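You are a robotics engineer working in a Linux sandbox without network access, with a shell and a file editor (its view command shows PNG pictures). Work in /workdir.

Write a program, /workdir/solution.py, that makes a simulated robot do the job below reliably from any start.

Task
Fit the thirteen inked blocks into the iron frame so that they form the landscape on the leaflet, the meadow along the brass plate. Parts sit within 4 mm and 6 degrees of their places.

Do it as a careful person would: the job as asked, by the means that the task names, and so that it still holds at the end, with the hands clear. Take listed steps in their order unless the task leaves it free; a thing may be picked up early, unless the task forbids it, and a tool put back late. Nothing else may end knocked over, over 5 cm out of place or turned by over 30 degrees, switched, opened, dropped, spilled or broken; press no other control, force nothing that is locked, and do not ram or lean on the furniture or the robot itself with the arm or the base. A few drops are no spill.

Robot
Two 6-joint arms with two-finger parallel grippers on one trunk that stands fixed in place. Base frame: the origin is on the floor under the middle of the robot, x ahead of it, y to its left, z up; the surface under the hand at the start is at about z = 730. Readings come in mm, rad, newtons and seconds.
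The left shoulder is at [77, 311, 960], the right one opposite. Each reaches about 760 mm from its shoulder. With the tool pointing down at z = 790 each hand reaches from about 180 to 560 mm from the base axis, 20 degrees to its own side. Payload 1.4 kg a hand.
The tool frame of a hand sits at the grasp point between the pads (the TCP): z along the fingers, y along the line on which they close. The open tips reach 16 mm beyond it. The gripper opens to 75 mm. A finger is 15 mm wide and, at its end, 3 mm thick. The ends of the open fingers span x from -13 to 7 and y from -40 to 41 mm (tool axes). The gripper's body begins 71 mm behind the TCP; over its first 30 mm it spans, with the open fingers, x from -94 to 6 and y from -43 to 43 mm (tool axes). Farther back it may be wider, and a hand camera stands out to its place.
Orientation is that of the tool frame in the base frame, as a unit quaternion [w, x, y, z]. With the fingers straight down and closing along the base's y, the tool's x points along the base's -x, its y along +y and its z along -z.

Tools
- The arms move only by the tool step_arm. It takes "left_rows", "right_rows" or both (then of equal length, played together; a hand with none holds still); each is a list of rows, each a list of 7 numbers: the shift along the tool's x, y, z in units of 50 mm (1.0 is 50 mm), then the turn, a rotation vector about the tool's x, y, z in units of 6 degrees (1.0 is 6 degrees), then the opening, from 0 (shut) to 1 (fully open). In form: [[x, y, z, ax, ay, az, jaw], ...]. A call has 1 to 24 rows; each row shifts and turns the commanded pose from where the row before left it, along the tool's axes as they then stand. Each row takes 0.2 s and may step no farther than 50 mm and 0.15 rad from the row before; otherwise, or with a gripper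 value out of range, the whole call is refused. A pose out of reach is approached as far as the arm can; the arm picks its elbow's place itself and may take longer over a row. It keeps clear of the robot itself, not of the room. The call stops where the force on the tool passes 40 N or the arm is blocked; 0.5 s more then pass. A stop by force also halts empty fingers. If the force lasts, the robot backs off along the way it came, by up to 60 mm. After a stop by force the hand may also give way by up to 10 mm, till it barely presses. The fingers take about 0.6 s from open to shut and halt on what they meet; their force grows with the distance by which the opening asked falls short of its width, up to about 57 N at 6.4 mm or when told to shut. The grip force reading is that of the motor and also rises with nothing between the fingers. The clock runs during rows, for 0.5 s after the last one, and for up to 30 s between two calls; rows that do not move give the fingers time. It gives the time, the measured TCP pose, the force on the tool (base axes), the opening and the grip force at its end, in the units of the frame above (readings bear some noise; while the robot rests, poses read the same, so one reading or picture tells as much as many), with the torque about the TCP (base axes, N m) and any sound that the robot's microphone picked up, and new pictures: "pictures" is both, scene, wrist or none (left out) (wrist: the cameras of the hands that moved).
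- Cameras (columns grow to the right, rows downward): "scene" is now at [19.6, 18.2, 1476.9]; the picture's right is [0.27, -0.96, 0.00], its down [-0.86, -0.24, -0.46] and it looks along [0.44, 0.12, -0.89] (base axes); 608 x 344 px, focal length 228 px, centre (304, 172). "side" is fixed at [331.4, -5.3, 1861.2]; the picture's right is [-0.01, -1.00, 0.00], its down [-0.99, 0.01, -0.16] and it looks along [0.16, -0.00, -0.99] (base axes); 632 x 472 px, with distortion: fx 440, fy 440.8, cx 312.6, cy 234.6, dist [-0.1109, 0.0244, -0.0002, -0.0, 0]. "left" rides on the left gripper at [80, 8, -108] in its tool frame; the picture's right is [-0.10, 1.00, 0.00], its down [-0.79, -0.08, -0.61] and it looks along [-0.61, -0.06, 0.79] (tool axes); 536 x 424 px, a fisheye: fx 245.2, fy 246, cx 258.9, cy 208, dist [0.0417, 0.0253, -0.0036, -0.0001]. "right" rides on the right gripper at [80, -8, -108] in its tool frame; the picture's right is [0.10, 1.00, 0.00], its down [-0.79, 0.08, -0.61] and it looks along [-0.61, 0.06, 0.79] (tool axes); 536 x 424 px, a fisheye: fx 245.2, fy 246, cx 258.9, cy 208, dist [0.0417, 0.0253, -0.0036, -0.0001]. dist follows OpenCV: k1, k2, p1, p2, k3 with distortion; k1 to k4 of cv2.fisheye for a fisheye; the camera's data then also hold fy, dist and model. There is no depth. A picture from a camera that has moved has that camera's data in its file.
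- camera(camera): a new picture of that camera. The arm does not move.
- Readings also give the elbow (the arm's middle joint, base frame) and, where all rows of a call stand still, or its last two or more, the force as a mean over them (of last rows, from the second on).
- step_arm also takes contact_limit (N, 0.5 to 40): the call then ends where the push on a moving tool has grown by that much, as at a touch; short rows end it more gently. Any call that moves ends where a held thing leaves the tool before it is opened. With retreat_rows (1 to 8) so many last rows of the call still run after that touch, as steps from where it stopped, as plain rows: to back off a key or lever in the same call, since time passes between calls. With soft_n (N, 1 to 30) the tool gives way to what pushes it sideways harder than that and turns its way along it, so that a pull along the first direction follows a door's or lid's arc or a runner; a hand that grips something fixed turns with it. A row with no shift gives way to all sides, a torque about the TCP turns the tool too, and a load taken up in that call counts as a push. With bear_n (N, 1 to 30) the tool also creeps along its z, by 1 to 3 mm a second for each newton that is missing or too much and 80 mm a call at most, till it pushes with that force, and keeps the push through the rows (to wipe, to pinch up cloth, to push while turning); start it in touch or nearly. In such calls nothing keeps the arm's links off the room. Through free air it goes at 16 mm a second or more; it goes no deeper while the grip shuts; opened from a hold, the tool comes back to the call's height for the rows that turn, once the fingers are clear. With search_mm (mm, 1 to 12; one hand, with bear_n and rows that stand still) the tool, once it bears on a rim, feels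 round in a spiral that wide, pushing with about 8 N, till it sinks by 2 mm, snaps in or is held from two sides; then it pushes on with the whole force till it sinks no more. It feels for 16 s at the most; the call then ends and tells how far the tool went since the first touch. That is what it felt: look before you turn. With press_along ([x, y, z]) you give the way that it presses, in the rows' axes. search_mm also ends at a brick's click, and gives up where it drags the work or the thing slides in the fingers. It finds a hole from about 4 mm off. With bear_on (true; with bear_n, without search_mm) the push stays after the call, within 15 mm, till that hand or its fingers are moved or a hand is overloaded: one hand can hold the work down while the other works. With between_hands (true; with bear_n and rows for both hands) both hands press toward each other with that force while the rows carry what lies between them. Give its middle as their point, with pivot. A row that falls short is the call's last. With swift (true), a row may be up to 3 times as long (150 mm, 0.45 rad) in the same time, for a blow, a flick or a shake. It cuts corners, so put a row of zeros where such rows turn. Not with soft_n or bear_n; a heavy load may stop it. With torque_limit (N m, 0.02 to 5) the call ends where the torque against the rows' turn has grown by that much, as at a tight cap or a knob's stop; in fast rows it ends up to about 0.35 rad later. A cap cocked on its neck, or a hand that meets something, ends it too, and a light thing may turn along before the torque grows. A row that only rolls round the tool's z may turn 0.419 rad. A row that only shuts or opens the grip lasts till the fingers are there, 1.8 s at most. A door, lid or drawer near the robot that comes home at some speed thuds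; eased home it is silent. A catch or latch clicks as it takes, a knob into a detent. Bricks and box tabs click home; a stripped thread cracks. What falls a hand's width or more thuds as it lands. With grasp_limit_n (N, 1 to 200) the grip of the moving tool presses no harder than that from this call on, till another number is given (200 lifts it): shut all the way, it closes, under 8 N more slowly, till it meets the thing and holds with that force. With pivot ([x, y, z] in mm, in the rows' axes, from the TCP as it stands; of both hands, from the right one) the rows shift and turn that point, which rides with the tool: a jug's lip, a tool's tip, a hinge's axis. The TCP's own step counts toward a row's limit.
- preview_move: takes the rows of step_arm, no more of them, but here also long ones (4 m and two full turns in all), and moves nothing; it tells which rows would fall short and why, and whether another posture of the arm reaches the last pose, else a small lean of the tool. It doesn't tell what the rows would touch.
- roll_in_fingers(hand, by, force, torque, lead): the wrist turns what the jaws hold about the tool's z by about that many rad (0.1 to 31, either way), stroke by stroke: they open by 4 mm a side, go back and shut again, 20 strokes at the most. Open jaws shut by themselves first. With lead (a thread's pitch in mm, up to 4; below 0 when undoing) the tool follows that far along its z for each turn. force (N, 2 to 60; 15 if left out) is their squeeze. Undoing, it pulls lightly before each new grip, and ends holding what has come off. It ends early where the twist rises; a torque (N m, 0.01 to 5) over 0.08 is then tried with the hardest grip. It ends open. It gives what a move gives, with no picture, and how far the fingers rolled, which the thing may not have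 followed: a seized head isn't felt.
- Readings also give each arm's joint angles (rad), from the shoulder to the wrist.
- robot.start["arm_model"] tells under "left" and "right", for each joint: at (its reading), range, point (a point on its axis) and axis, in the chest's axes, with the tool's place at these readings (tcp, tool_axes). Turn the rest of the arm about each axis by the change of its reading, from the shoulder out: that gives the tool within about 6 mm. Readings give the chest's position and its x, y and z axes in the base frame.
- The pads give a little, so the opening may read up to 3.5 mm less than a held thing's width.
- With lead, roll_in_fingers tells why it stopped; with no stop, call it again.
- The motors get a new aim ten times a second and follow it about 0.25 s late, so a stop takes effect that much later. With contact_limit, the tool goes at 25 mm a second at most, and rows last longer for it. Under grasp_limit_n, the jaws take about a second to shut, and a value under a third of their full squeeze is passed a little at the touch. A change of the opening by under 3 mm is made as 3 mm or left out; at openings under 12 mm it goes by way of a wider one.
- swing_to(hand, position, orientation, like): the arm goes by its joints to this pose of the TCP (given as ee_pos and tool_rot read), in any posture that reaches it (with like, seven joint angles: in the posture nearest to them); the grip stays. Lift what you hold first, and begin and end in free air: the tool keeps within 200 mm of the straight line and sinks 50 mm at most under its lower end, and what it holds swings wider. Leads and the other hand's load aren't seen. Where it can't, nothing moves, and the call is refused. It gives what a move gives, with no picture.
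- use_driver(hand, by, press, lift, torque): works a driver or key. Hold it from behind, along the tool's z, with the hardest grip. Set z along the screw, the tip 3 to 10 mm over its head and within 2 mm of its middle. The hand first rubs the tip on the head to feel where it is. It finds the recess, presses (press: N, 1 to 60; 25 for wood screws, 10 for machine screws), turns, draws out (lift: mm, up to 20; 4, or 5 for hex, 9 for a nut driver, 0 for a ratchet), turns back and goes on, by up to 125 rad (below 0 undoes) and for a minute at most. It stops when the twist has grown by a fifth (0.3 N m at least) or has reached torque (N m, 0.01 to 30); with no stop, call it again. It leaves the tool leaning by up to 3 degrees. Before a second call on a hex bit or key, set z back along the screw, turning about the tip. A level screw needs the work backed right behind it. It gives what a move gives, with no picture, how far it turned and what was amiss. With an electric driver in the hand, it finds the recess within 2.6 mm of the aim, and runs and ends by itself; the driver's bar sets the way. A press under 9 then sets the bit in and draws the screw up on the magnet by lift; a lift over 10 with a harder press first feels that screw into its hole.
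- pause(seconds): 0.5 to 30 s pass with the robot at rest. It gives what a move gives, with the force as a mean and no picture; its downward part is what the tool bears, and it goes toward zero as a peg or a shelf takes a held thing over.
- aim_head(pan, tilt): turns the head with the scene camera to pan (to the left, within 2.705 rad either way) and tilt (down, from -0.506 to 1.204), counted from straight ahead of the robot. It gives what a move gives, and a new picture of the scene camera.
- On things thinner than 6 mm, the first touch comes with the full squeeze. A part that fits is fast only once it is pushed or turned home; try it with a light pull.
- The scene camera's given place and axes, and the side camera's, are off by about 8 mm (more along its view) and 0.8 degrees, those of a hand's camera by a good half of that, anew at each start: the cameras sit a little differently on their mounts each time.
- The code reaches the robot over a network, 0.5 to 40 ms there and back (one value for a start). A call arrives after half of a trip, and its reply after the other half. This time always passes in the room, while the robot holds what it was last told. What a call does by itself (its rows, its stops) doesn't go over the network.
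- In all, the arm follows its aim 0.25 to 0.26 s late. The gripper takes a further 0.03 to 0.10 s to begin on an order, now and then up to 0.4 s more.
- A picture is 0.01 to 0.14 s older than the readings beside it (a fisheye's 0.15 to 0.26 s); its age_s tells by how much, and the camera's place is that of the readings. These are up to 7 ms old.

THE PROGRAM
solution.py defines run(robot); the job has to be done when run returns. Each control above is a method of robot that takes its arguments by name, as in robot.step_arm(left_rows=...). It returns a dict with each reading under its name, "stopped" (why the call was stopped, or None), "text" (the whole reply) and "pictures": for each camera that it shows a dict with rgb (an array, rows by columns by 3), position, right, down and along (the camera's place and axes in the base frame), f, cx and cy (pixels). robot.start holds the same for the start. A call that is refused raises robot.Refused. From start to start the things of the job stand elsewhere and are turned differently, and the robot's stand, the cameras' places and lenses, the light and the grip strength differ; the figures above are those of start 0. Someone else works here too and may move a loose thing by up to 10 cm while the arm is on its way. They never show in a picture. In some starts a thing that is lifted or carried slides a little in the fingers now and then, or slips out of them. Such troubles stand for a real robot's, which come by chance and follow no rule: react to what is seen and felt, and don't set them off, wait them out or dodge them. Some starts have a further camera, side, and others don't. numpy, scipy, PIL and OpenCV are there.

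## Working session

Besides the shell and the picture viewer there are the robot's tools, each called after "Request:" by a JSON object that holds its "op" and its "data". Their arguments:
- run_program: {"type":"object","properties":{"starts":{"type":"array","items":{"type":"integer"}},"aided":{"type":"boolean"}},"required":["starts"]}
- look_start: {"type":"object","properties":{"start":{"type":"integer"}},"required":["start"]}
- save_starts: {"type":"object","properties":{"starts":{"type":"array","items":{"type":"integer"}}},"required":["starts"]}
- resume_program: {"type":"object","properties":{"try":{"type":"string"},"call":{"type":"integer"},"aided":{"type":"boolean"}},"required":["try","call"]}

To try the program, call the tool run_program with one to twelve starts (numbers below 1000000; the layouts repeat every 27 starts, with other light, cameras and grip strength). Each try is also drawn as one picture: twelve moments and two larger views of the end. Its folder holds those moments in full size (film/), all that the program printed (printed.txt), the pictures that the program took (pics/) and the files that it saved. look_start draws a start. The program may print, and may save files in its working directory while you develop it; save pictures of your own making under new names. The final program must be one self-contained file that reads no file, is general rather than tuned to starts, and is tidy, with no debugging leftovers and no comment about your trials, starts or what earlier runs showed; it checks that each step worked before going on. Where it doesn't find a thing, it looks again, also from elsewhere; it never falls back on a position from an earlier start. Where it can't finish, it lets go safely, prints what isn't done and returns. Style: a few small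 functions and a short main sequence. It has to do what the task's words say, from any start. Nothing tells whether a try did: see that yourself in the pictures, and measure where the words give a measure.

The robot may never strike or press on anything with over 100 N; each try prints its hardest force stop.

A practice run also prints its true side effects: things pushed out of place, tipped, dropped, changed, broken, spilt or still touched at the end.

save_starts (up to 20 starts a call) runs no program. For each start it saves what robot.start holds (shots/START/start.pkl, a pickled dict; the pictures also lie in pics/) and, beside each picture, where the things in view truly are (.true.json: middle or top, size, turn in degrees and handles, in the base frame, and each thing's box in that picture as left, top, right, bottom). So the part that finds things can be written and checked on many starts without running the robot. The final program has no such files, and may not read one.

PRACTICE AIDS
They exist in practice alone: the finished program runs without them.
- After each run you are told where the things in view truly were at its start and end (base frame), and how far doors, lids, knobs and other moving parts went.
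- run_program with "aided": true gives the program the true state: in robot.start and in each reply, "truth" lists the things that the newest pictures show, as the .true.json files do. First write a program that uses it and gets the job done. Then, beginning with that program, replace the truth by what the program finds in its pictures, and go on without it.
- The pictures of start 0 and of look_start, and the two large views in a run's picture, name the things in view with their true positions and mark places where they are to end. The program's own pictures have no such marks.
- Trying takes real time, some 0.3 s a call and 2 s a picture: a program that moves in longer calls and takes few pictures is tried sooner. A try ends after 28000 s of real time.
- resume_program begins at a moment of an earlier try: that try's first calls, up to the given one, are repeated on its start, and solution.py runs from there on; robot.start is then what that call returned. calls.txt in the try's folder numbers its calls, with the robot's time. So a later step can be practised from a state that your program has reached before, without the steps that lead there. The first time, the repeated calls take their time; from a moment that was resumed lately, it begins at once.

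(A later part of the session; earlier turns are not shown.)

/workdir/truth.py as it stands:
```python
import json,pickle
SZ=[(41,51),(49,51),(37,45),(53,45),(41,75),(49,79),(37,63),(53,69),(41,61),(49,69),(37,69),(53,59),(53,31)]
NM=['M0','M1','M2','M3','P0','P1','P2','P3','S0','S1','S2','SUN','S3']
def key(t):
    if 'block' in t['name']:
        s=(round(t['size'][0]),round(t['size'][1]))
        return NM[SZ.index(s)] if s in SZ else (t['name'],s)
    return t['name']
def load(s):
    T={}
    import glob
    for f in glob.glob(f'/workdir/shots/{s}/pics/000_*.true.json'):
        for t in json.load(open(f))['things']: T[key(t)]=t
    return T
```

```bash
cd /workdir && cat src/p5_*.py src/p6_*.py src/p7_*.py
```

```text
# ---------------------------------------------------------------- the scene

LOOSE = spread([40, 40, 12], [10, 10, 40])
SIGHTING_ERROR = spread(.2, .2)


class Scene:
    """Where the things are and how the arms err, kept up to date by a Kalman filter."""

    def __init__(self, robot):
        self.robot, self.arms = robot, [Arm(robot, 'left'), Arm(robot, 'right')]
        owners, sizes = [*self.arms, FRAME, *BLOCKS], [len(ARM_DOUBT)] * 2 + [6] * (len(BLOCKS) + 1)
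        self.slots = {owner: slice(end - size, end) for owner, size, end in zip(owners, sizes, np.cumsum(sizes))}
        self.doubt = block_diag(ARM_DOUBT, ARM_DOUBT, *[LOOSE] * (len(BLOCKS) + 1))
        self.poses, self.clearings, self.hints = {}, [], {}
        self.frame_lost, self.setbacks = True, 0
        self.last_seen_from = {arm: arm.joints for arm in self.arms}

    def look(self, arm):
        view = View(arm.snapshot())
        margin = 3 if arm.tips_known else 12
        view.mask_hand(inv(arm.mount) @ arm.tips, arm.width, margin)
        if not arm.tips_known:
            arm.open_views.append(view)
        keep = .97 * np.exp(-norm(arm.joints - self.last_seen_from[arm]) / .5)
        rest = slice(self.slots[arm].stop - 6, self.slots[arm].stop)
        self.last_seen_from[arm] = arm.joints
        arm.errors[-6:] *= keep
        self.doubt[rest] *= keep
        self.doubt[:, rest] *= keep
        self.doubt[rest, rest] += (1 - keep ** 2) * WANDER
        for thing in self.poses:
            self.unsettle(thing, spread(.1, .05))
        return view

    def unsettle(self, thing, doubt):
        self.doubt[self.slots[thing], self.slots[thing]] += doubt

    def put(self, thing, pose, doubt):
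        """Start afresh with a thing at this pose."""
        slot = self.slots[thing]
        self.doubt[slot], self.doubt[:, slot] = 0, 0
        self.doubt[slot, slot], self.poses[thing] = doubt, pose

    def forget(self, block, spot):
        """Give up a block's pose; it is to be looked for round this spot."""
        self.poses.pop(block, None)
        FRAME.fill([other for other in FRAME.blocks if other is not block])
        self.hints[block] = np.array([spot[0], spot[1], TOPS])

    def knows(self, block):
        return block in self.poses or block in FRAME.blocks

    def seat(self, block):
        return self.poses[FRAME] @ block.snug

    def expect(self, arm, thing):
        """A thing's pose in the arm's camera, its covariance, and its Jacobian by the state."""
        eye, slopes = arm.eye()
        pose, jacobian = inv(eye) @ self.poses[thing], np.zeros((6, len(self.doubt)))
        jacobian[:, self.slots[arm]], jacobian[:, self.slots[thing]] = -adjoint(inv(pose)) @ slopes, np.eye(6)
        return pose, jacobian @ self.doubt @ jacobian.T, jacobian

    def learn(self, arm, sighting):
        """Take a sighting in, unless it is far from what was expected."""
        pose, doubt, jacobian = self.expect(arm, sighting.thing)
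        miss = to_step(inv(pose) @ sighting.pose)
        weight = inv(doubt + SIGHTING_ERROR + inv(sighting.information + 1e-6 * np.eye(6)))
        if miss @ weight @ miss > 40:
            return False
        link = self.doubt @ jacobian.T
        change = link @ weight @ miss
        self.doubt -= link @ weight @ link.T
        self.doubt = (self.doubt + self.doubt.T) / 2
        for each in self.arms:
            each.errors += change[self.slots[each]]
        for thing in self.poses:
            self.poses[thing] = self.poses[thing] @ to_pose(change[self.slots[thing]])
        return True

    def seen_by(self, arm):
        back = inv(arm.eye()[0])
        return {thing: back @ pose for thing, pose in self.poses.items()}

    def spot_blocks(self, arm, view):
        """Take in the loose blocks that a picture shows plainly; gives those."""
        spotted = []
        for ink, hull, whole in sorted(view.patches(300), key=lambda patch: -cv2.contourArea(patch[1])):
            eye = arm.eye()[0]
            spot = view.on_level(eye, hull.mean(0), TOPS)[0]
            if not whole or norm(spot - eye[:3, 3]) > 350 or set(self.blocks_near(spot, 25)) & set(spotted):
                continue
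            choices = [block for block in BLOCKS if block not in spotted]
            best, *rivals = recognise(view, eye, LOOSE, ink, hull, choices, {}) or [None]
            if best is None or best.score < .78 or best.thing in FRAME.blocks:
                continue
            block, pose = best.thing, eye @ best.pose
            if block not in self.poses or not self.learn(arm, best):
                if best.shown < .9 or any(rival.score > best.score - .04 for rival in rivals):
                    continue
                self.put(block, shift(*pose[:2, 3], TOPS) @ turn('z', yaw_of(pose)), LOOSE)
                self.learn(arm, best)
            for other in set(self.blocks_near(pose[:3, 3], 20)) - {block}:
                self.forget(other, pose[:3, 3])
            spotted.append(block)
        return spotted

    def blocks_near(self, spot, distance):
        return [block for block in BLOCKS if block in self.poses and norm(self.poses[block][:2, 3] - spot[:2]) < distance]

    def follow(self, arm, view, thing, cover={}):
        """Find a known thing in a picture again, if need be well off its place; gives the sighting if it is good."""
        pose, doubt, _ = self.expect(arm, thing)
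        others = {**self.seen_by(arm), **cover}
        sighting = track(view, thing, pose, doubt + spread(2, .4), others)
        if sighting.match < .7:
            farther = track(view, thing, pose, doubt + spread(10, 1.5), others)
            sighting = farther if farther.match > sighting.match + .1 else sighting
        if sighting.match > (.5 if self.poses[thing][2, 2] > UPRIGHT else .35) and sighting.shown > .15:
            if self.learn(arm, sighting):
                return sighting
            self.unsettle(thing, spread(8, 1))
            if sighting.match > .6 and self.learn(arm, sighting):
                return sighting

# ---------------------------------------------------------------- looking round

def ready(scene, arm):
    for other in scene.arms:
        if other is not arm:
            other.park()


def look_at(scene, arm, spot, height=200., aside=0.):
    """A picture of a spot, which shows above the fingers; None if the arm can't get one."""
    hands = pointing_down(arm.heading(spot) + aside, np.radians([0, 10, 20, 25, 30, 35, 40]))
    eyes = hands @ arm.mount
    rays = eyes[:, :3, :3] @ [0, -.34, .94]
    hands[:, :3, 3] = spot + rays * height / rays[:, 2:] - eyes[:, :3, 3]
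    hands[:, 0, 3] += np.maximum(200 - (hands @ arm.mount)[:, 0, 3], 0)
    joints, miss = arm.solve(hands, .05)
    reached = (miss < .3) & (arm.room(joints) > 12)
    if reached.any():
        ready(scene, arm)
        try:
            arm.move(hands[reached.argmax()])
            return scene.look(arm)
        except Setback:
            arm.resume()


def overview(scene):
    """A picture from the head with the arms out of the way, and the camera's pose."""
    for arm in scene.arms:
        arm.park()
    view = View(scene.robot.aim_head(pan=0, tilt=1.05)['pictures']['scene'])
    return view, camera_pose(view.lens)


def inked_spots(view, eye):
    spots = []
    for _, hull, _ in view.patches(20):
        spot = view.on_level(eye, hull.mean(0), TOPS)[0]
        if on_table(*spot[:2]) and cv2.contourArea(hull) < 700:
            if all(norm(spot - other) > 25 for other in spots):
                spots.append(spot)
    return spots


def find_frame(scene, view, eye):
    """Take the frame's rough pose from the head's picture, then measure it with the hands' cameras."""
    pose = outline_frame(view, eye)
    if FRAME in scene.poses and pose[:2, 0] @ scene.poses[FRAME][:2, 0] < 0:
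        pose = pose @ turn('z', np.pi)
    pose = track(view, FRAME, inv(eye) @ pose, spread([4, 4, 6], 2), {}).pose
    scene.put(FRAME, eye @ pose, spread([12, 12, 10], 2))
    leads = [brass_lead(view, pose)]
    for arm in scene.arms:
        for aside in (-.7, .7, 0) if not arm.holds() else ():
            view = look_at(scene, arm, scene.poses[FRAME][:3, 3], 240, aside)
            if view:
                scene.spot_blocks(arm, view)
                sighting = scene.follow(arm, view, FRAME)
                leads += [brass_lead(view, sighting.pose)] if sighting else []
    if len(leads) < 2:
        raise Setback('the frame is nowhere to be seen')
    if sum(leads) < 0 and not FRAME.blocks:
        scene.put(FRAME, scene.poses[FRAME] @ turn('z', np.pi), spread(3, 1))
    scene.frame_lost = False


def survey(scene):
    """Find the blocks and the frame, and get to know the arms on the way."""
    view, eye = overview(scene)
    for arm in scene.arms:
        for spot in sorted(inked_spots(view, eye), key=lambda spot: -abs(spot[1])):
            close = spot[1] * arm.sign > 0 and look_at(scene, arm, spot)
            if close:
                scene.spot_blocks(arm, close)
    find_frame(scene, view, eye)
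    for arm in scene.arms:
        arm.tips, arm.tips_known = find_tips(arm, arm.open_views), True
    scene.clearings = [pose[:3, 3] for block, pose in scene.poses.items() if block is not FRAME and pose[2, 2] > .997]


def check_seat(scene, arm, view, block):
    """Note from a picture whether a block lies flat in its place or loose near it."""
    scene.follow(arm, view, FRAME, cover={block: scene.seen_by(arm)[FRAME] @ block.snug})
    others = scene.seen_by(arm)
    sighting = track(view, block, others[FRAME] @ block.snug, spread([3, 3, 4], [6, 6, 3]), others)
    pose, corners = inv(others[FRAME]) @ sighting.pose, at_height(block.outline, 0)
    miss = apply(inv(block.snug) @ pose, corners) - corners
    note('after', to_step(inv(block.snug) @ pose), sighting.match, np.abs(miss[:, 2]).max())
    if sighting.match > .5 and view.ink_share(block, sighting.pose) > .25:
        if np.abs(miss[:, 2]).max() < 7 and norm(miss[:, :2].mean(0)) < 3.5 + min(scene.setbacks, 2):
            FRAME.fill([*FRAME.blocks, block])
        elif sighting.match > .6:
            scene.put(block, scene.poses[FRAME] @ pose, spread(2, 3))


def check_anyhow(scene, arm, view, block):
    """Note a block that lies tumbled or among others, if a picture from another side bears it out."""
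    eye = arm.eye()[0]
    first, merit = hunt(view, eye, block, scene.seen_by(arm))
    if merit > 1.55:
        scene.put(block, eye @ first.pose, spread(15, 10))
        scene.learn(arm, first)
        spot = scene.poses[block][:3, 3]
        view = look_at(scene, arm, spot, aside=-.6) or look_at(scene, arm, spot, aside=1.2) or look_at(scene, arm, spot)
        if view and block in scene.spot_blocks(arm, view):
            return
        second = view and block in scene.poses and scene.follow(arm, view, block)
        note('anyhow', spot, merit, second and np.degrees(np.arccos(scene.poses[block][2, 2])), second and credit(view, arm.eye()[0], clues(view, block, 1.4), second))
        if not second or second.shown < .6 or credit(view, arm.eye()[0], clues(view, block, 1.4), second) < 1.55:
            scene.forget(block, spot)


def search(scene, block):
    """Look for a block where it last was, in its place, wherever ink shows, then all over the table."""
    def spots():
        yield from [hint, seat]
        yield from (spot for spot in inked_spots(*overview(scene)) if not scene.blocks_near(spot, 30))
        yield from sorted((np.array([x, y, TOPS]) for y in np.linspace(-450, 450, 7) for x in (260, 400, 540, 680)),
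                          key=lambda spot: norm(spot - hint))

    seat = scene.seat(block)[:3, 3]
    hint = scene.hints.get(block, seat)
    for spot in spots():
        for aside in 0, .6:
            for arm in sorted(scene.arms, key=lambda arm: -arm.sign * spot[1] - 500 * (not arm.parked)):
                view = look_at(scene, arm, spot, 220, aside)
                if view:
                    scene.spot_blocks(arm, view)
                    for check in [check_seat, check_anyhow] if norm(spot - seat) < 30 else [check_anyhow]:
                        if not scene.knows(block):
                            check(scene, arm, view, block)
                    break
            if scene.knows(block):
                return
    raise Setback(f'the {block.name} is nowhere to be seen')

# ---------------------------------------------------------------- planning

DEPTH, LEEWAY, DETOUR = 5.3, 20., 60.
TILTS = np.radians(np.arange(-30, 51, 5))
# Cosines: of the lean up to which a block counts as lying, and of the tilt from which a grip can turn it over.
UPRIGHT, SLANTED = .6, .73


def fingertips(yaws, tilts):
    """Hand poses with the lowest edge of the fingertips at the origin."""
    return shift(z=7 * np.abs(np.sin(tilts))) @ pointing_down(yaws, tilts) @ shift(z=-16)


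def grips(block):
    """Hand poses in the block's axes that hold its parallel sides by their upper edge, and their costs."""
    yaws, tilts = (each.ravel() for each in np.meshgrid([np.pi / 2, -np.pi / 2], TILTS))
    return shift(0, block.waist, -DEPTH) @ fingertips(yaws, tilts), np.degrees(np.maximum(tilts, -2 * tilts))


def righting_grips(block, pose):
    """Grips and their costs for a block that lies on its ink or stands on a side."""
    held, costs = grips(block)
    if pose[2, 2] < -UPRIGHT:
        return shift(z=-HEIGHT) @ turn('y', np.pi) @ held, np.where(held[:, 2, 2] > -SLANTED, 0, costs + 2 * DETOUR)
    up, sides = pose[2, :3] * [1, 1, 0] / norm(pose[2, :2]), block.solids[0][:4]
    top = up / (sides[:, :3] @ up / sides[:, 3]).max()
    return rigid(np.c_[UP, np.cross(up, UP), up], top - 7 * up - HEIGHT / 2 * UP) @ shift(y=-block.waist) @ held, costs


def rights(grip):
    return grip[2, 2] > -.4


def span(block, grip):
    """The block's width between the fingers."""
    return np.abs(grip[:3, 1]) @ [block.width, 0, HEIGHT]


def landing(block, grip):
    """How a block is set down from a grip: ink up, or else so that it falls a quarter turn nearer to that."""
    way, sides = grip[:3, 2], block.solids[0][:4, :3]
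    if not rights(grip):
        return block.resting(-UP)
    if way[2] < .4:
        return block.resting(.53 * way - .85 * UP)
    return block.resting(sides[(sides @ way).argmax()] + .14 * UP) if way[2] < SLANTED else turn('y', np.pi)


def crowding(scene, block, centres, radii):
    """How deep balls at these centres reach into the things other than the block."""
    others = {thing: pose for thing, pose in scene.poses.items() if thing is not block}
    return np.maximum(radii - clearance(others, centres), 0).max(-1)


def hand_costs(scene, arm, block, hands, opening):
    """The cost of these hand poses, by the arm's reach and by what fingers, housing and camera come near."""
    side = min(opening, OPEN) / 2 + 2
    balls = apply(hands, [[4, side, 16], [4, -side, 16], [-5, side, 16], [-5, -side, 16],
                          [-85, 35, -80], [-85, -35, -80], [80, 0, -108]])
    low = np.maximum(TOPS + np.array([-5, -5, 12]) - balls[..., 4:, 2], 0).max(-1)
    return arm.strain(hands) + 15 * low + 25 * crowding(scene, block, balls, np.array([5, 5, 5, 5, 18, 18, 36]))


def whim(scene, costs):
    """Costs with a random part that grows with each setback, so that a failed plan isn't just repeated."""
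    return costs + np.random.default_rng(scene.setbacks).uniform(0, 12 * scene.setbacks, costs.shape)


def fitting_costs(scene, block):
    """For each arm and grip: the cost of fitting the block so, or DETOUR if it can't be done well."""
    held, costs = grips(block)
    aims = scene.seat(block) @ shift([[-8], [8]], [[10], [-8]], 2) @ held
    strains = np.array([arm.strain(aims).max(0) for arm in scene.arms])
    return np.where(costs + strains <= max((costs + strains).min() + 10, 20), np.minimum(strains, DETOUR - 1), DETOUR)


def picking_costs(scene, block, poses, onward):
    """For each pose of the block, each arm and each grip: the cost of going on so."""
    held, costs = grips(block)
    table = np.repeat((costs + onward)[None], len(poses), 0)
    for i, j in zip(*np.nonzero(np.isfinite(table[0]))):
        table[:, i, j] += hand_costs(scene, scene.arms[i], block, poses @ held[j], block.width + LEEWAY)
    return table


def choose_grip(scene, block):
    """The arm and grip for a block and whether it can go straight into the frame; None if there is no grip."""
    onward = fitting_costs(scene, block)
    table = picking_costs(scene, block, scene.poses[block][None], onward)[0]
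    if table.min() < 3 * DETOUR:
        i, j = np.unravel_index(whim(scene, table).argmin(), table.shape)
        return scene.arms[i], grips(block)[0][j], onward[i, j] < DETOUR


def choose_righting(scene, block):
    """The arm and grip for a block that isn't ink up."""
    held, costs = righting_grips(block, scene.poses[block])
    hands, opening = scene.poses[block] @ held, span(block, held[0]) + LEEWAY
    table = costs + [hand_costs(scene, arm, block, hands, opening) for arm in scene.arms]
    if np.isinf(table.min()):
        scene.forget(block, scene.poses[block][:3, 3])
        raise Setback(f'the {block.name} has tumbled out of reach')
    i, j = np.unravel_index(whim(scene, table).argmin(), table.shape)
    return scene.arms[i], held[j]


def choose_clearing(scene, arm, block, grip):
    """A free place to set the block down, turned so that it can be fitted, or turned over, from there."""
    spots = np.array(scene.clearings + [[x, y, TABLE + HEIGHT] for x in (255, 295) for y in range(-210, 211, 70)])
    poses = shift(*spots.T)[:, None] @ turn('z', np.radians(np.arange(0, 360, 20)))
    onward = fitting_costs(scene, block)
    useful = grips(block)[0][:, 2, 2] > -SLANTED if grip[2, 2] > SLANTED else onward < DETOUR
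    onward = picking_costs(scene, block, poses.reshape(-1, 4, 4), np.where(useful, onward, np.inf))
    onward = np.minimum(onward.min((1, 2)).reshape(len(spots), -1), 200 + norm(spots[:, :2] - [295, 0], axis=1)[:, None] / 5)
    costs = sum(np.roll(onward, step, 1) * weight for step, weight in [(-1, .1), (0, .8), (1, .1)])
    costs += 10 * crowding(scene, block, spots[:, None] - [0, 0, 10], norm(block.outline, axis=1).max() + 12)[:, None]
    poses = poses @ shift(z=-HEIGHT) @ landing(block, grip)
    costs += hand_costs(scene, arm, block, poses @ grip, span(block, grip) + LEEWAY)
    costs += norm(spots - arm.hand()[:3, 3], axis=1)[:, None] / 40
    return poses[np.unravel_index(whim(scene, costs).argmin(), costs.shape)]


def choose_touch(scene, block, hook):
    """An arm, a hand pose in the block's axes with the fingertips on its face or hooked behind it, and its yaw."""
    pose, points, options = scene.poses[block], rim(block.outline, 0, 1, 2)[:, :2] @ [1, 1j], []
    level = shift(*pose[:3, 3]) @ turn('z', yaw_of(pose))
    asides, tilts, rolls = (each.ravel() for each in np.meshgrid(
        np.arange(-1.5, 1.6, .25), np.radians(np.arange(0, 61, 5) if hook else np.arange(-25, 36, 5)),
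        [0, -1.3, 1.3] if hook else [0]))
    for arm in scene.arms:
        yaws = arm.heading(pose[:3, 3]) - yaw_of(pose) + asides
        seen = points * np.exp(-1j * yaws)[:, None]
        beyond = hook * (np.where(np.abs(seen.imag) < 8, seen.real, 0).max(1) + 10)
        hands = level @ shift(beyond * np.cos(yaws), beyond * np.sin(yaws)) @ fingertips(yaws, tilts) @ turn('z', rolls)
        slant = hook * np.arccos(np.abs(outward(block.outline) @ [np.cos(yaws), np.sin(yaws)]).max(0).clip(0, 1))
        costs = hand_costs(scene, arm, block, shift(z=-8 * hook) @ hands, 0)
        costs = whim(scene, costs + np.degrees(np.abs(tilts)) + 10 * (np.abs(asides) + np.abs(rolls)) + 30 * slant)
        options.append((costs.min(), arm, inv(pose) @ hands[costs.argmin()], yaws[costs.argmin()] + yaw_of(pose)))
    cost, *choice = min(options, key=lambda option: option[0])
    if np.isinf(cost):
        raise Setback(f'the {block.name} is out of reach')
    return choice


def choose_way(scene, arm, block, touch, turns):
    """The shift in one of these directions that draws a block, past the other things, to where it can be gripped."""
    turns, lengths = turns[:, None], np.arange(20, 141, 20)
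    ways = shift(lengths * np.cos(turns), lengths * np.sin(turns))
    ends = ways @ scene.poses[block]
    onward = picking_costs(scene, block, ends.reshape(-1, 4, 4), fitting_costs(scene, block)).min((1, 2))
    onward = np.minimum(onward.reshape(ends.shape[:2]), 200 + np.abs(norm(ends[..., :2, 3] - arm.points[0, :2], axis=-1) - 350))
    onward = (onward + np.c_[np.full(len(turns), 400), onward[:, :-1]]) / 2
    bumps = 4 * crowding(scene, block, apply(ends, rim(block.outline, 8 - HEIGHT, 1, 12)[:, :3]), 6)
    costs = onward + np.cumsum(bumps + np.minimum(hand_costs(scene, arm, block, ends @ touch, 0), 300), 1) + lengths / 5
    return ways[np.unravel_index(whim(scene, costs).argmin(), costs.shape)][:3, 3]
```

```bash
cd /workdir && cat src/p4_*.py; cat src/x_dev.py; ls runs | tail -40
```

```text
# ---------------------------------------------------------------- pictures

NUDGES = to_pose(np.vstack([np.zeros(6), np.eye(6) * 1e-4]))


class View:
    """One picture; free marks the pixels that show the room rather than the hand."""

    def __init__(self, picture):
        self.lens = picture
        self.rgb = cv2.GaussianBlur(picture['rgb'].astype(np.float32), (0, 0), .6)
        self.centre = np.array([picture['cx'], picture['cy']])
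        self.focus = np.array([picture['f'], picture.get('fy', picture['f'])])
        self.free = np.zeros(self.rgb.shape[:2], np.uint8)
        self.free[3:-3, 3:-3] = 1

    def radius(self, angle):
        k = self.lens.get('dist', np.zeros(4))
        if self.lens.get('model') == 'fisheye':
            return angle * np.polyval([*k[3::-1], 1], np.minimum(angle, 1.6) ** 2)
        slope = np.tan(np.minimum(angle, 1.2))
        return slope * np.polyval([k[1], k[0], 1], slope ** 2)

    def project(self, points):
        off = norm(points[..., :2], axis=-1, keepdims=True) + 1e-9
        return self.centre + self.focus * points[..., :2] / off * self.radius(np.arctan2(off, points[..., 2:]))

    def rays(self, pixels):
        flat, angles = (pixels - self.centre) / self.focus, np.linspace(0, 1.2, 300)
        off = norm(flat, axis=-1, keepdims=True) + 1e-9
        angle = np.interp(off, self.radius(angles), angles)
        return np.concatenate([flat / off * np.sin(angle), np.cos(angle)], -1)

    def on_level(self, eye, pixels, z):
        rays = self.rays(pixels) @ eye[:3, :3].T
        return eye[:3, 3] + rays * (z - eye[2, 3]) / np.minimum(rays[..., 2:], -1e-3)

    def pixels(self, poses, points):
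        """Where points of a thing show, and how that changes with its pose."""
        shown = self.project(apply(poses[..., None, :, :] @ NUDGES, points))
        return shown[..., 0, :, :], np.moveaxis(shown[..., 1:, :, :] - shown[..., :1, :, :], -3, -1) / 1e-4

    def sample(self, image, pixels, mode=cv2.INTER_LINEAR):
        flat = pixels.reshape(len(pixels), -1, 2).astype(np.float32)
        return cv2.remap(image, flat, None, mode).reshape(pixels.shape[:-1] + image.shape[2:])

    def is_free(self, pixels):
        return self.sample(self.free, pixels, cv2.INTER_NEAREST) > 0

    def mask_hand(self, hand, width, margin):
        """Rule out the fingers and the gripper's body; hand is its pose in the camera's axes."""
        taken = np.ones_like(self.free)
        cv2.circle(taken, self.centre.astype(int), int(1.14 * self.focus[0]), 0, -1)
        taken[int(self.project(apply(hand, [[0, 0, -48]]))[0, 1]):] = 1
        for side in 1, -1:
            corners = self.project(apply(hand, (FINGER + [0, width / 2, 0]) * [1, side, 1]))
            cv2.fillConvexPoly(taken, cv2.convexHull(corners.round().astype(np.int32)), 1)
        self.free[cv2.dilate(taken, np.ones((2 * margin + 1,) * 2, np.uint8)) > 0] = 0

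    def blueness(self, hull):
        red, green, blue = self.rgb[cv2.fillConvexPoly(np.zeros_like(self.free), hull, 1) > 0].T
        return np.mean((blue > 1.25 * red) & (blue > green))

    def tinted(self, low, high, pale):
        hue, saturation, value = cv2.split(cv2.cvtColor(self.rgb / 255, cv2.COLOR_RGB2HSV))
        return ((hue > low) & (hue < high) & (saturation > pale) & (value > .14)) * self.free

    def inked(self, block):
        return np.max([self.tinted(*tint) for ink, *tint in INKS if ink == block.ink], 0)

    def ink_share(self, block, pose):
        """How much of the face of a block in this pose has its ink or is out of sight."""
        pixels = self.project(apply(pose, rim(block.outline * .8, 0, 1, 3)[:, :3]))
        return np.mean(self.sample(self.inked(block), pixels, cv2.INTER_NEAREST) | ~self.is_free(pixels))

    def patches(self, least):
        """The inked patches of at least so many pixels: ink, outline, and whether it is whole."""
        inside = cv2.erode(self.free, np.ones((3, 3), np.uint8))
        for ink, *tint in INKS:
            mask = self.tinted(*tint)
            if ink == POND.ink:
                mask |= cv2.morphologyEx(mask, cv2.MORPH_CLOSE, np.ones((25, 25), np.uint8)) & self.tinted(*WATER)
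            for step in cv2.MORPH_CLOSE, cv2.MORPH_OPEN:
                mask = cv2.morphologyEx(mask, step, np.ones((3, 3), np.uint8))
            for outline in cv2.findContours(mask, cv2.RETR_EXTERNAL, cv2.CHAIN_APPROX_NONE)[0]:
                hull = cv2.convexHull(outline)
                if cv2.contourArea(hull) >= least and len(hull) >= 4:
                    yield ink, hull, inside[outline[:, 0, 1], outline[:, 0, 0]].mean() > .9


FINGER = np.array([[6, 0, 18], [6, 3, 18], [-5, 0, 16], [-14, 0, 2], [-45, 0, -50], [7, 0, -50], [7, 26, -50], [7, 23, -36]])


def hidden(points, eye, solid):
    """Which of the points the convex solid hides from the eye."""
    room, speed = solid[:, 3] - .3 - solid[:, :3] @ eye, (points - eye) @ solid[:, :3].T
    part = room / np.where(np.abs(speed) < 1e-9, 1e-9, speed)
    return np.where(speed < 0, part, 0).max(1) < np.minimum(np.where(speed >= 0, part, 1).min(1), 1)


def ink_faces_camera(thing, pose):
    return thing is not FRAME and pose[:3, 2] @ pose[:3, 3] < -.3 * norm(pose[:3, 3])


def visible_edges(view, thing, pose, others):
    """The edge points in sight; of a block that is turned away, its silhouette counts most."""
    edges = thing.edges.copy()
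    if thing is not FRAME and not ink_faces_camera(thing, pose):
        normals, ends = thing.solids[0][:, :3].T, thing.solids[0][:, 3]
        inner = ((edges[:, :3] @ normals < ends - .5) | (inv(pose)[:3, 3] @ normals > ends)).all(1)
        edges[:, 6] = np.where(inner, .3, 1)
    points = apply(pose, edges[:, :3])
    shown = view.is_free(view.project(points))
    for other, place in {**others, thing: pose}.items():
        if norm(place[:3, 3] - pose[:3, 3]) < 220:
            back = inv(place)
            for solid in other.solids:
                shown &= ~hidden(apply(back, points), back[:3, 3], solid)
    return edges[shown]


def contrast(view, pixels, normals, steps):
    """How sharply the colour changes across an edge, at these steps to its side."""
    along = np.multiply.outer([-1.5, 0, 1.5], normals[:, ::-1] * [1, -1]).transpose(1, 0, 2)
    spots = pixels[:, None, None] + steps[:, None, None] * normals[:, None, None] + along[:, None]
    before, after = (view.sample(view.rgb, spots + side * normals[:, None, None]).mean(2) for side in (-.6, .6))
    return norm(after - before, axis=-1) / np.sqrt((after + before).mean(-1) / 2 + 20)


def edge_lines(view, pose, edges):
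    pixels, slopes = view.pixels(pose, edges[:, :3])
    along = np.einsum('nij,nj->ni', slopes[..., :3], edges[:, 3:6])
    normals = along[:, ::-1] * [-1, 1] / norm(along, axis=1)[:, None]
    return pixels, normals, np.einsum('ni,nij->nj', normals, slopes)


def edge_offsets(view, pixels, normals, reach, inked):
    """How far aside the picture shows each edge point, and how clearly (0 to 1).

    An inked edge has ink on its inner side, unlike the far edge of a dark seam.
    """
    steps = np.arange(-reach - .5, reach + .6, .5)
    change = contrast(view, pixels, normals, steps)
    before, here, after = change[:, :-2], change[:, 1:-1], change[:, 2:]
    merit = ((here >= before) & (here > after)) * np.sqrt(here) * np.exp(-(steps[1:-1] / reach) ** 2)
    inner = view.sample(view.rgb, pixels[:, None] + (steps[1:-1, None] - 1) * normals[:, None]).max(-1) + 1
    merit *= np.minimum(inner / inner[:, :2].max(1, keepdims=True), 1) ** (2 * inked[:, None])
    best = np.arange(len(merit)), merit.argmax(1)
    fine = (before - after)[best] / np.minimum((before - 2 * here + after)[best], -1e-6) / 4
    clear = (merit[best] > 0) * np.clip((here[best] - .2) / .8, 0, 1)
    return steps[1:-1][best[1]] + np.clip(fine, -.5, .5), clear


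class Sighting:
    """A thing's pose in a camera's axes, fitted to its edges in one picture."""

    def __init__(self, view, thing, start, expected, doubt, others):
        self.thing, self.pose, self.match, self.shown, self.score = thing, start, 0., 0., -9.
        belief = inv(doubt)
        for reach in 4, 3, 2, 2:
            edges = visible_edges(view, thing, self.pose, others)
            main = edges[:, 6] == 1
            if main.sum() < 10:
                self.match, self.score = 0., -9.
                return
            pixels, normals, slopes = edge_lines(view, self.pose, edges)
            offsets, clear = edge_offsets(view, pixels, normals, reach, main & ink_faces_camera(thing, self.pose))
            back, step = to_step(inv(self.pose) @ expected), np.zeros(6)
            for scale in reach * np.array([.6, .4, .3, .25]):
                weights = edges[:, 6] * clear / (1 + ((offsets - slopes @ step) / scale) ** 2)
                self.information = 2 * slopes.T @ (slopes * weights[:, None])
                step = np.linalg.solve(self.information + belief, 2 * slopes.T @ (weights * offsets) + belief @ back)
            self.pose = self.pose @ to_pose(step)
            agree = clear * np.exp(-((offsets - slopes @ step) / .8) ** 2)
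            self.match, self.shown = agree[main].mean(), main.sum() / (thing.edges[:, 6] == 1).sum()
            self.score = np.average(agree, weights=edges[:, 6]) - .01 * (back - step) @ belief @ (back - step)


def recognise(view, eye, doubt, ink, hull, choices, others):
    """Sightings of the blocks that an inked patch may be, the likeliest first."""
    corners = cv2.approxPolyN(hull.astype(np.float32), 4).reshape(4, 2)
    flat = view.on_level(eye, corners, TOPS)[:, :2] @ [1, 1j]
    if np.imag(np.conj(flat[1] - flat[0]) * (flat[2] - flat[1])) < 0:
        corners, flat = corners[::-1], flat[::-1]
    guesses, pond = [], ink == 'meadow' and view.blueness(hull) > .04
    for block in (block for block in choices if block.ink == ink and (block is POND) == pond):
        order = (np.arange(4)[:, None] + np.arange(4)) % 4
        yaws = np.angle((flat[order] - flat.mean()) @ (block.outline @ [1, -1j]))
        expected = inv(eye) @ shift(flat.mean().real, flat.mean().imag, TOPS) @ turn('z', yaws)
        poses, belief = expected, inv(doubt)
        for _ in range(5):
            pixels, slopes = view.pixels(poses, at_height(block.outline, 0))
            miss, slopes = (corners[order] - pixels).reshape(4, 8, 1), slopes.reshape(4, 8, 6)
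            back, across = to_step(inv(poses) @ expected)[..., None], slopes.swapaxes(1, 2)
            poses = poses @ to_pose(np.linalg.solve(across @ slopes + belief, across @ miss + belief @ back)[..., 0])
        costs = (miss ** 2).sum((1, 2)) + (back * (belief @ back)).sum((1, 2))
        guesses += [(costs[i], block, poses[i], expected[i]) for i in range(4)]
    guesses.sort(key=lambda guess: guess[0])
    sightings = [Sighting(view, block, pose, expected, doubt, others)
                 for cost, block, pose, expected in guesses[:4] if cost < min(guesses[0][0] + 40, 150)]
    return sorted((s for s in sightings if s.match > 0), key=lambda s: -s.score)


def likely_poses(view, edges, pose, doubt):
    """Poses near the given one that lay these edges on strong contrasts, by a random search from coarse to fine."""
    pixels, normals, slopes = edge_lines(view, pose, edges)
    table = np.minimum(contrast(view, pixels, normals, np.arange(-40., 41)), 2) * edges[:, 6:] / edges[:, 6].sum()
    root, random = np.linalg.cholesky(doubt), np.random.default_rng(0)
    slopes, best = slopes @ root, np.zeros((40, 6))
    for blur, count in (3, 60), (3, 30), (2, 30), (2, 30), (1.2, 30), (1.2, 30), (.8, 30):
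        stride = np.linalg.cholesky(inv(np.eye(6) / 2 + bool(best.any()) * slopes.T @ slopes / len(slopes) / blur ** 2))
        draws = best[:, None] + random.normal(size=(40, count, 6)) @ stride.T * np.linspace(0, 1, count)[:, None] ** .5
        columns = np.clip(draws @ slopes.T + 40.5, 0, 80).astype(int)
        merit = cv2.GaussianBlur(table, (19, 1), blur)[np.arange(len(edges)), columns].sum(-1) - .003 * (draws ** 2).sum(-1)
        best = draws[range(40), merit.argmax(1)]
    chosen = []
    for draw in best[np.argsort(-merit.max(1))]:
        if all(np.abs(slopes @ (draw - other)).mean() > 1 for other in chosen):
            chosen.append(draw)
    return pose @ to_pose(np.array(chosen[:4]) @ root.T)


def track(view, thing, expected, doubt, others):
    """The best sighting of a thing near where it is expected."""
    best = Sighting(view, thing, expected, expected, doubt, others)
    for centre in expected, None:
        centre = best.pose if centre is None else centre
        edges = visible_edges(view, thing, centre, others)
        if len(edges) >= 10 and best.match < .9:
            best = max([best] + [Sighting(view, thing, start, expected, doubt, others)
                                 for start in likely_poses(view, edges, centre, doubt)], key=lambda s: s.score)
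    return best


def clues(view, block, blur):
    """An image of the edges' directions (as doubled angles), of wood and of the block's ink."""
    slopes = cv2.Sobel(view.rgb, -1, 1, 0) + 1j * cv2.Sobel(view.rgb, -1, 0, 1)
    edges = -(slopes ** 2).sum(-1) / (view.rgb.mean(-1) + 20) * view.free
    edges /= np.abs(edges) + 30
    image = np.dstack([edges.real * blur, edges.imag * blur, view.tinted(*WOOD), view.inked(block)])
    return cv2.GaussianBlur(image.astype(np.float32), (0, 0), blur)


def likeness(view, image, block, poses):
    """How well the edges and colours of a block in each of these poses agree with the clues."""
    corners = view.project(apply(poses, block.corners)).astype(np.float32)[:, FACES]
    sides = np.roll(corners, -1, 2) - corners
    along = sides @ np.complex64([1, 1j])
    areas = np.maximum(np.imag(np.conj(along) * np.roll(along, 1, 2)).sum(2), 0)
    lengths = np.abs(along) * (areas[..., None] > 400)
    found = sum(view.sample(image, corners + part * sides) for part in (.2, .5, .8)) / 3
    edges = np.real((found[..., 0] - 1j * found[..., 1]) * along ** 2) / (np.abs(along) ** 2 + 1)
    colours = view.sample(image, .6 * corners + .4 * corners.mean(2, keepdims=True)).mean(2)[:, range(6), [2, 2, 2, 2, 3, 2]]
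    return (edges * lengths).sum((1, 2)) / (lengths.sum((1, 2)) + 1) + (colours * areas).sum(1) / (areas.sum(1) + 1)


def strew(view, eye, block, random, count=30000):
    """Random poses of a block resting on one of its faces where a picture shows edges and its colours."""
    image, pixels = clues(view, block, 3), np.dstack(np.indices(view.free.shape)[::-1]).reshape(-1, 2)
    odds = cv2.blur(norm(image[..., :2], axis=-1), (25, 25)) * image[..., 2:].max(-1) ** 4 + 1e-6
    odds = odds.ravel() * (view.rays(pixels) @ eye[2, :3] < -.6)
    rests = np.array([block.resting(down) for down in block.solids[0][:, :3]])[random.integers(6, size=count)]
    heights = apply(rests, [block.corners.mean(0)])[..., 2]
    levels = random.choice([TABLE, TABLE + 8, TABLE + 13, TOPS + 8], (count, 1)) + heights
    spots = view.on_level(eye, random.choice(pixels, count, p=odds / odds.sum()), levels)
    turns = to_pose(random.normal(size=(count, 6)) * [0, 0, 0, .15, .15, 0]) @ turn('z', random.uniform(0, 2 * np.pi, count))
    poses = inv(eye) @ shift(*spots.T) @ turns @ shift(z=-heights[:, 0]) @ rests
    return poses[np.argsort(-likeness(view, image, block, poses))[:150]]


def flatness(block, poses):
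    """The cosine of the angle by which a block in these poses is off lying on one of its faces."""
    return -(poses[..., 2, :3] @ block.solids[0][:, :3].T).min(-1)


def credit(view, eye, image, sighting):
    """How much speaks for a sighting: its edges, its colours, and that it lies flat. A true one has about 1.8."""
    block, pose = sighting.thing, sighting.pose
    return sighting.score + likeness(view, image, block, pose[None])[0] / 2 + .15 * (flatness(block, eye @ pose) > .985)


def hunt(view, eye, block, others):
    """The best sighting of a block that may lie anyhow and among others, and its credit."""
    def possible(poses):
        corners, ways = apply(poses, block.corners), poses[..., :3, 3] / norm(poses[..., :3, 3], axis=-1)[..., None]
        core, (x, y, z) = .6 * corners + .4 * corners.mean(-2, keepdims=True), apply(eye, corners).T
        borne = (z.min(0) < TABLE + 22) & (flatness(block, eye @ poses) > .94)
        borne |= clearance(others, apply(poses, block.edges[:, :3])).min(-1) < 8
        apart = (clearance(others, core).min(-1) > -1) & (z.min(0) > TABLE - 16)
        twin = norm(np.cross(ways[..., None, :], known), axis=-1).min(-1, initial=np.inf) < 12
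        return on_table(x.mean(0), y.mean(0)) & borne & apart & ~twin

    known = [others[FRAME] @ each.snug if each in FRAME.blocks else others.get(each) for each in BLOCKS]
    known = np.reshape([pose[:3, 3] for pose in known if pose is not None], (-1, 3))
    random = np.random.default_rng(0)
    poses = np.vstack([strew(view, eye, block, random) for _ in range(6)])
    for blur in 3, 3, 2, 2, 2, 1.4, 1.4:
        steps = random.normal(size=(len(poses), 25, 6)) * [1, 1, 1, .05, .05, .05] * np.linspace(0, blur, 25)[:, None]
        image, drawn = clues(view, block, blur), poses[:, None] @ to_pose(steps)
        likes = likeness(view, image, block, drawn.reshape(-1, 4, 4)).reshape(-1, 25)
        poses = drawn[range(len(poses)), likes.argmax(1)]
    poses = poses[np.argsort(-likes.max(1))]
    sightings = [Sighting(view, block, pose, pose, spread(6, 8), others) for pose in poses[possible(poses)][:60]]
    return max(((s, credit(view, eye, image, s)) for s in sightings if s.shown > .7 and possible(s.pose)),
               key=lambda found: found[1], default=(None, 0))


def brass_lead(view, pose):
    """How much more like brass the plate's place looks than the wall across from it."""
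    plate = at_height(np.c_[np.linspace(-25, 25, 11), np.full(11, np.mean(BRASS[2:]))], WALL + 1)
    pixels = view.project(apply(pose, [plate, plate * [-1, -1, 1]]))
    colours, free = view.sample(view.rgb, pixels), view.is_free(pixels)
    gold = ((colours[..., 0] - colours[..., 2]) / (colours.mean(-1) + 30) * free).sum(1) / (free.sum(1) + .1)
    return gold[0] - gold[1]


def outline_frame(view, eye):
    """The frame's rough pose: where a ring of its size is darkest against its surroundings."""
    xs, ys = np.arange(120., 800, 3), np.arange(-400., 400, 3)
    pixels = view.project(apply(inv(eye), np.dstack(np.broadcast_arrays(xs[:, None], ys, TOPS - 10))))
    light, free = view.sample(view.rgb, pixels).max(2), view.is_free(pixels)
    usual = np.median(light[free])
    light = np.where(free, np.clip(light / usual, .5, .9), .8)
    grid, best = np.dstack(np.mgrid[-53:54, -53:54]) * 3., []
    for yaw in np.radians(np.arange(0, 180, 3)):
        beyond = (np.abs(grid @ turn('z', yaw)[:2, :2]) - FRAME.outline[2]).max(2)
        outside, ring = np.abs(beyond - 9) < 6, np.abs(beyond + 7) < 6
        merit = cv2.filter2D(light, -1, outside / outside.sum() - ring / ring.sum())[40:-40, 40:-40]
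        i, j = np.unravel_index(merit.argmax(), merit.shape)
        best.append((merit[i, j], xs[i + 40], ys[j + 40], yaw))
    merit, x, y, yaw = max(best)
    return shift(x, y, TOPS - 19) @ turn('z', yaw)


def find_tips(arm, views):
    """Where the fingertips sit against the camera, from pictures with the hand open."""
    light = np.log(np.percentile([view.rgb.max(2) for view in views], 80, axis=0).astype(np.float32) + 10)
    wedge = cv2.fillConvexPoly(np.ones((25, 25), np.float32), np.int32([[11, 7], [13, 7], [16, 15], [16, 24], [0, 24]]), 0)
    rays = []
    for side in -1, 1:
        u, v = views[0].project(apply(inv(arm.mount), [TIP * [1, side, 1]]))[0].astype(int)
        merit = cv2.matchTemplate(light[v - 37:v + 48, u - 42:u + 43], wedge[:, ::-side].copy(), cv2.TM_CCOEFF_NORMED)
        peak = cv2.minMaxLoc(cv2.resize(merit, None, fx=9, fy=9, interpolation=cv2.INTER_CUBIC))[3]
        rays.append(arm.mount[:3, :3] @ views[0].rays((np.array(peak) - 4) / 9 + [u - 30, v - 30]))
    lengths = np.linalg.lstsq(np.c_[-rays[0], rays[1]], [0, 2 * TIP[1], 0])[0]
    return shift(*arm.mount[:3, 3] + lengths @ rays / 2 - TIP * [1, 0, 1])


TIP = np.array([4.4, 40.3, 18.8])


import pickle,time,sys,traceback
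sys.path.insert(0,'/workdir')
import truth as _truth
np.set_printoptions(precision=1,suppress=True,linewidth=200,sign=' ')
SHORT=dict(zip(BLOCKS,'M3 M2 M1 M0 P3 P2 P1 P0 SUN S3 S2 S1 S0'.split())); SHORT[FRAME]='F'
BY={v:k for k,v in SHORT.items()}
NOTES=open('notes.txt','w'); LOG=[]; TRUE={}; STATE={'pics':0}
def note(*a):
    def f(x):
        if isinstance(x,np.ndarray) and x.shape==(6,): return str(x*[1,1,1,57.3,57.3,57.3])
        return '%.2f'%x if isinstance(x,float) else str(x)
    print(*[f(x) for x in a],file=NOTES,flush=True)
def true_offset(b):
    if 'iron frame' not in TRUE or SHORT[b] not in TRUE: return None
    f,t=TRUE['iron frame'],TRUE[SHORT[b]]; c=(b.outline.min(0)+b.outline.max(0))/2
    F=shift(*f['centre'][:2],f['centre'][2]-8.3)@turn('z',np.radians(f['yaw']))
    B=shift(*t['centre'])@turn('z',np.radians(t['yaw']))@shift(-c[0],-c[1],11)
    s=to_step(inv(F@b.snug)@B); return np.r_[s[:3],t.get('tilt',0),np.degrees(s[5])]
_look=Scene.look
def look(self,arm):
    def snap():
        r=self.robot.camera(camera=arm.side); STATE['pics']+=1
        for t in r.get('truth',[]): TRUE[_truth.key(t)]=t
        return r['pictures'][arm.side]
    arm.snapshot=snap
    v=_look(self,arm); LOG.append(dict(side=arm.side,pic=v.lens,free=np.packbits(v.free),tracks=[],truth=dict(TRUE),joints=arm.joints,width=arm.width,errors=arm.errors.copy(),tips=arm.tips,poses={SHORT[k]:p for k,p in self.poses.items()})); return v
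Scene.look=look
_track=track
def track(view,thing,expected,doubt,others):
    g=_track(view,thing,expected,doubt,others)
    if LOG and LOG[-1]['pic'] is view.lens:
        LOG[-1]['tracks'].append((SHORT[thing],expected,doubt,{SHORT[k]:p for k,p in others.items()},g.pose,g.match,g.shown)); LOG[-1].setdefault('seated',[SHORT[b] for b in FRAME.blocks])
        b=STATE.get('block')
        note('    track',len(LOG)-1,SHORT[thing],'%.2f %.2f'%(g.match,g.shown),to_step(inv(expected)@g.pose),*(['TRUE',true_offset(b)] if thing is FRAME and b else []))
    return g
_play=Arm.play
def play(self,aims,**o):
    step=self.robot.step_arm
    class R:
        def step_arm(_,**k):
            r=step(**k)
            if r['stopped'] or 'short by' in r['text'] or 'sound' in r['text'].lower(): note('REPLY',[l for l in r['text'].split('\n') if 'stop' in l.lower() or 'short' in l or 'sound' in l.lower()])
            return r
    rb=self.robot; self.robot=R()
    try: _play(self,aims,**o)
    finally: self.robot=rb
Arm.play=play
GL=[]; _glide=Arm.glide
def glide(self,goal,pace=30.,free=True):
    a=dict(side=self.side,start=self.joints,goal=goal,lag=self.lag.copy(),free=free,pic=len(LOG),aim0=self.aim); GL.append(a)
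    try: _glide(self,goal,pace,free)
    finally: a.update(aim=self.aim,joints=self.joints,reading=self.reading)
Arm.glide=glide
_advance=advance
def advance(scene,block):
    if STATE.get('block') is not block: STATE['block']=block; STATE['t']=time.time()
    _advance(scene,block)
    if block in FRAME.blocks: note('DONE',SHORT[block],scene.setbacks,true_offset(block),int(time.time()-STATE['t']))
_survey=survey
def survey(scene):
    _survey(scene); note('missing',[SHORT[b] for b in BLOCKS if b not in scene.poses])
_run=run
def run(robot):
    t0=time.time()
    try: _run(robot)
    except KeyboardInterrupt: print('ABORTED')
    finally:
        pickle.dump(LOG,open('log.pkl','wb')); pickle.dump(GL,open('gl.pkl','wb')); print('real',int(time.time()-t0),STATE['pics'])
016_start0
016_start22
016_start45
016_start46
017_start55
017_start57
017_start59
017_start62
017_start65
017_start68
018_start58
018_start60
018_start63
018_start69
018_start75
018_start77
019_start101
019_start81
019_start85
019_start90
019_start94
019_start98
020_start103
020_start105
020_start107
020_start85
020_start90
020_start94
021_start110
021_start114
021_start115
021_start118
021_start120
021_start123
021_start124
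021_start126
021_start127
021_start129
021_start131
021_start133
```

```bash
cd /workdir && cp -r src src_c6 && grep -n -v '    track' runs/021_start123/notes.txt | sed -n 1,200p | cut -c1-170 | awk '/plan mountain block 1/{f=1} f' | head -70; cat runs/021_start123/printed.txt
```

```text
154:plan mountain block 1 right False -0.00 [ 470.3 -159.6  760.2]
155:down [ 1.8 -0.6 -0.4]
156:picked -1.10
157:aside [ 468.9 -158.1  758.3] 0.00 0.00
158:plan mountain block 1 right True 5.00 [ 465.4 -156.2  758.5]
159:down [-0.4  0.9 -0. ]
160:picked -1.10
165:near [-2.7  3.4 28.6  0.  -0.3  0.3] 6.49
166:mid [-5.5  5.  15.6 -0.1 -0.1  0.1]
167:early [ 5.8 -7.  19.3 -0.2  0.5 -0.1]
168:low [ 2.7 -4.7 13.7 -0.4  0.6 -0. ]
172:seen [-1.9 -6.8 22.5 -1.2  5.6 -0.2]
176:near [-3.2  2.3 22.5 -1.  -2.  -0.5] 6.53
177:mid [-5.1  4.7 15.3 -0.  -0.1 -0. ]
178:early [ 4.5 -7.  19.9 -0.5  0.8 -0.2]
179:low [ 1.5 -4.7 14.1 -0.6  0.8 -0.3]
183:seen [-1.4 -5.9 22.7 -0.6  5.   0.2]
184:SETBACK the mountain block 1 does not go in
185:aside [ 468.9 -158.1  758.3] 0.00 5.00
186:plan mountain block 1 right True 10.00 [ 468.6 -159.4  758. ]
187:down [ 0.6  0.5  0.2]
188:picked -1.40
193:near [-8.2  2.5 29.1 -0.1 -0.3 -0.2] 6.33
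194:mid [-5.8  4.1 15.1  0.1  0.2 -0. ]
195:early [ 6.5 -8.2 19.8 -0.5  0.3  0.2]
196:low [ 3.5 -6.2 13.3 -0.5  0.6  0.3]
200:seen [  0.8 -10.   22.7  -0.1   5.8   0.3]
204:near [-2.1  1.1 23.8  0.4 -3.7 -0.1] 6.23
205:mid [-7.7  7.5 17.2 -0.1 -0.  -0.2]
206:early [ 2.2 -7.6 20.8 -0.5  1.3 -0. ]
207:low [-0.2 -6.2 14.6 -0.9  1.3  0. ]
211:seen [-6.1 -7.4 23.4 -1.   6.3 -0.1]
212:SETBACK the mountain block 1 does not go in
213:aside [ 468.9 -158.1  758.3] 0.00 10.00
216:plan mountain block 1 right True 5.00 [ 469.3 -160.1  758.9]
217:down [ 0.9  0.3  0.3]
218:picked -1.10
223:near [-6.6  2.7 30.9  0.  -0.   0.5] 7.31
224:mid [-5.6  2.5 17.3 -0.3 -0.   0.2]
225:early [ 3.8 -6.4 21.  -0.2  0.6 -0. ]
226:low [ 1.1 -4.2 15.  -0.2  0.9  0. ]
229:seen [-1.  -5.5 21.9 -0.7  4.6  0.2]
233:near [ 0.6  4.  22.4  0.3 -3.2 -0. ] 7.47
234:mid [-7.   4.8 18.2 -0.1 -0.  -0.2]
235:early [ 5.7 -6.9 19.3 -0.2  0.5  0.1]
236:low [ 2.8 -4.1 12.9 -0.4  0.4  0.1]
240:seen [-2.2 -6.  22.4 -0.9  4.8  0.1]
241:SETBACK the mountain block 1 does not go in
242:aside [ 468.9 -158.1  758.3] 0.00 5.00
243:plan mountain block 1 right True 10.00 [ 469.  -157.8  758.1]
244:down [ 0.2  0.3 -0.6]
245:picked -1.40
250:near [-9.8  2.8 31.5  0.5 -1.3  0.8] 5.87
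251:mid [-4.9  4.9 15.2  0.1 -0.2 -0. ]
252:early [ 4.7 -0.7 15.3  0.6  0.4 -0.5]
253:low [ 5.1 -0.5  2.2  1.3  0.5  0.1]
256:seen [-0.   0.2  6.8  0.6  0.4 -0.1]
259:after [-0.3 -0.1 -0.1  0.3  0.7 -0.6] 0.64 0.46
260:DONE P0 3 [ 0.6  0.2  5.3  4.   0. ] 287
261:plan sun block 4 left True -0.00 [ 474.9  264.9  759.5]
262:down [ 0.   0.8  0.1]
263:picked -1.20
268:near [-6.  10.8 29.8  0.4  0.5  0.1] 5.67
269:mid [-6.9 11.  15.9  0.2 -0.   0.1]
270:early [-6.9 11.  15.9  0.2 -0.   0.1]
271:low [-6.9 10.3  1.7  0.1  0.2  0. ]
274:seen [ 0.2  0.4  0.4  2.   1.3 -0.3]
277:after [-0.4  0.2  0.3  1.9 -0.1 -0.1] 0.95 1.01
278:DONE SUN 0 [ 0.5 -0.2 -4.7  4.  -1. ] 39
279:plan sky block 4 right False 35.00 [ 698.1 -197.3  752.4]
Setback: the mountain block 1 does not go in.
Setback: the mountain block 1 does not go in.
Setback: the mountain block 1 does not go in.
All thirteen blocks lie in the frame.
real 1073 187
```

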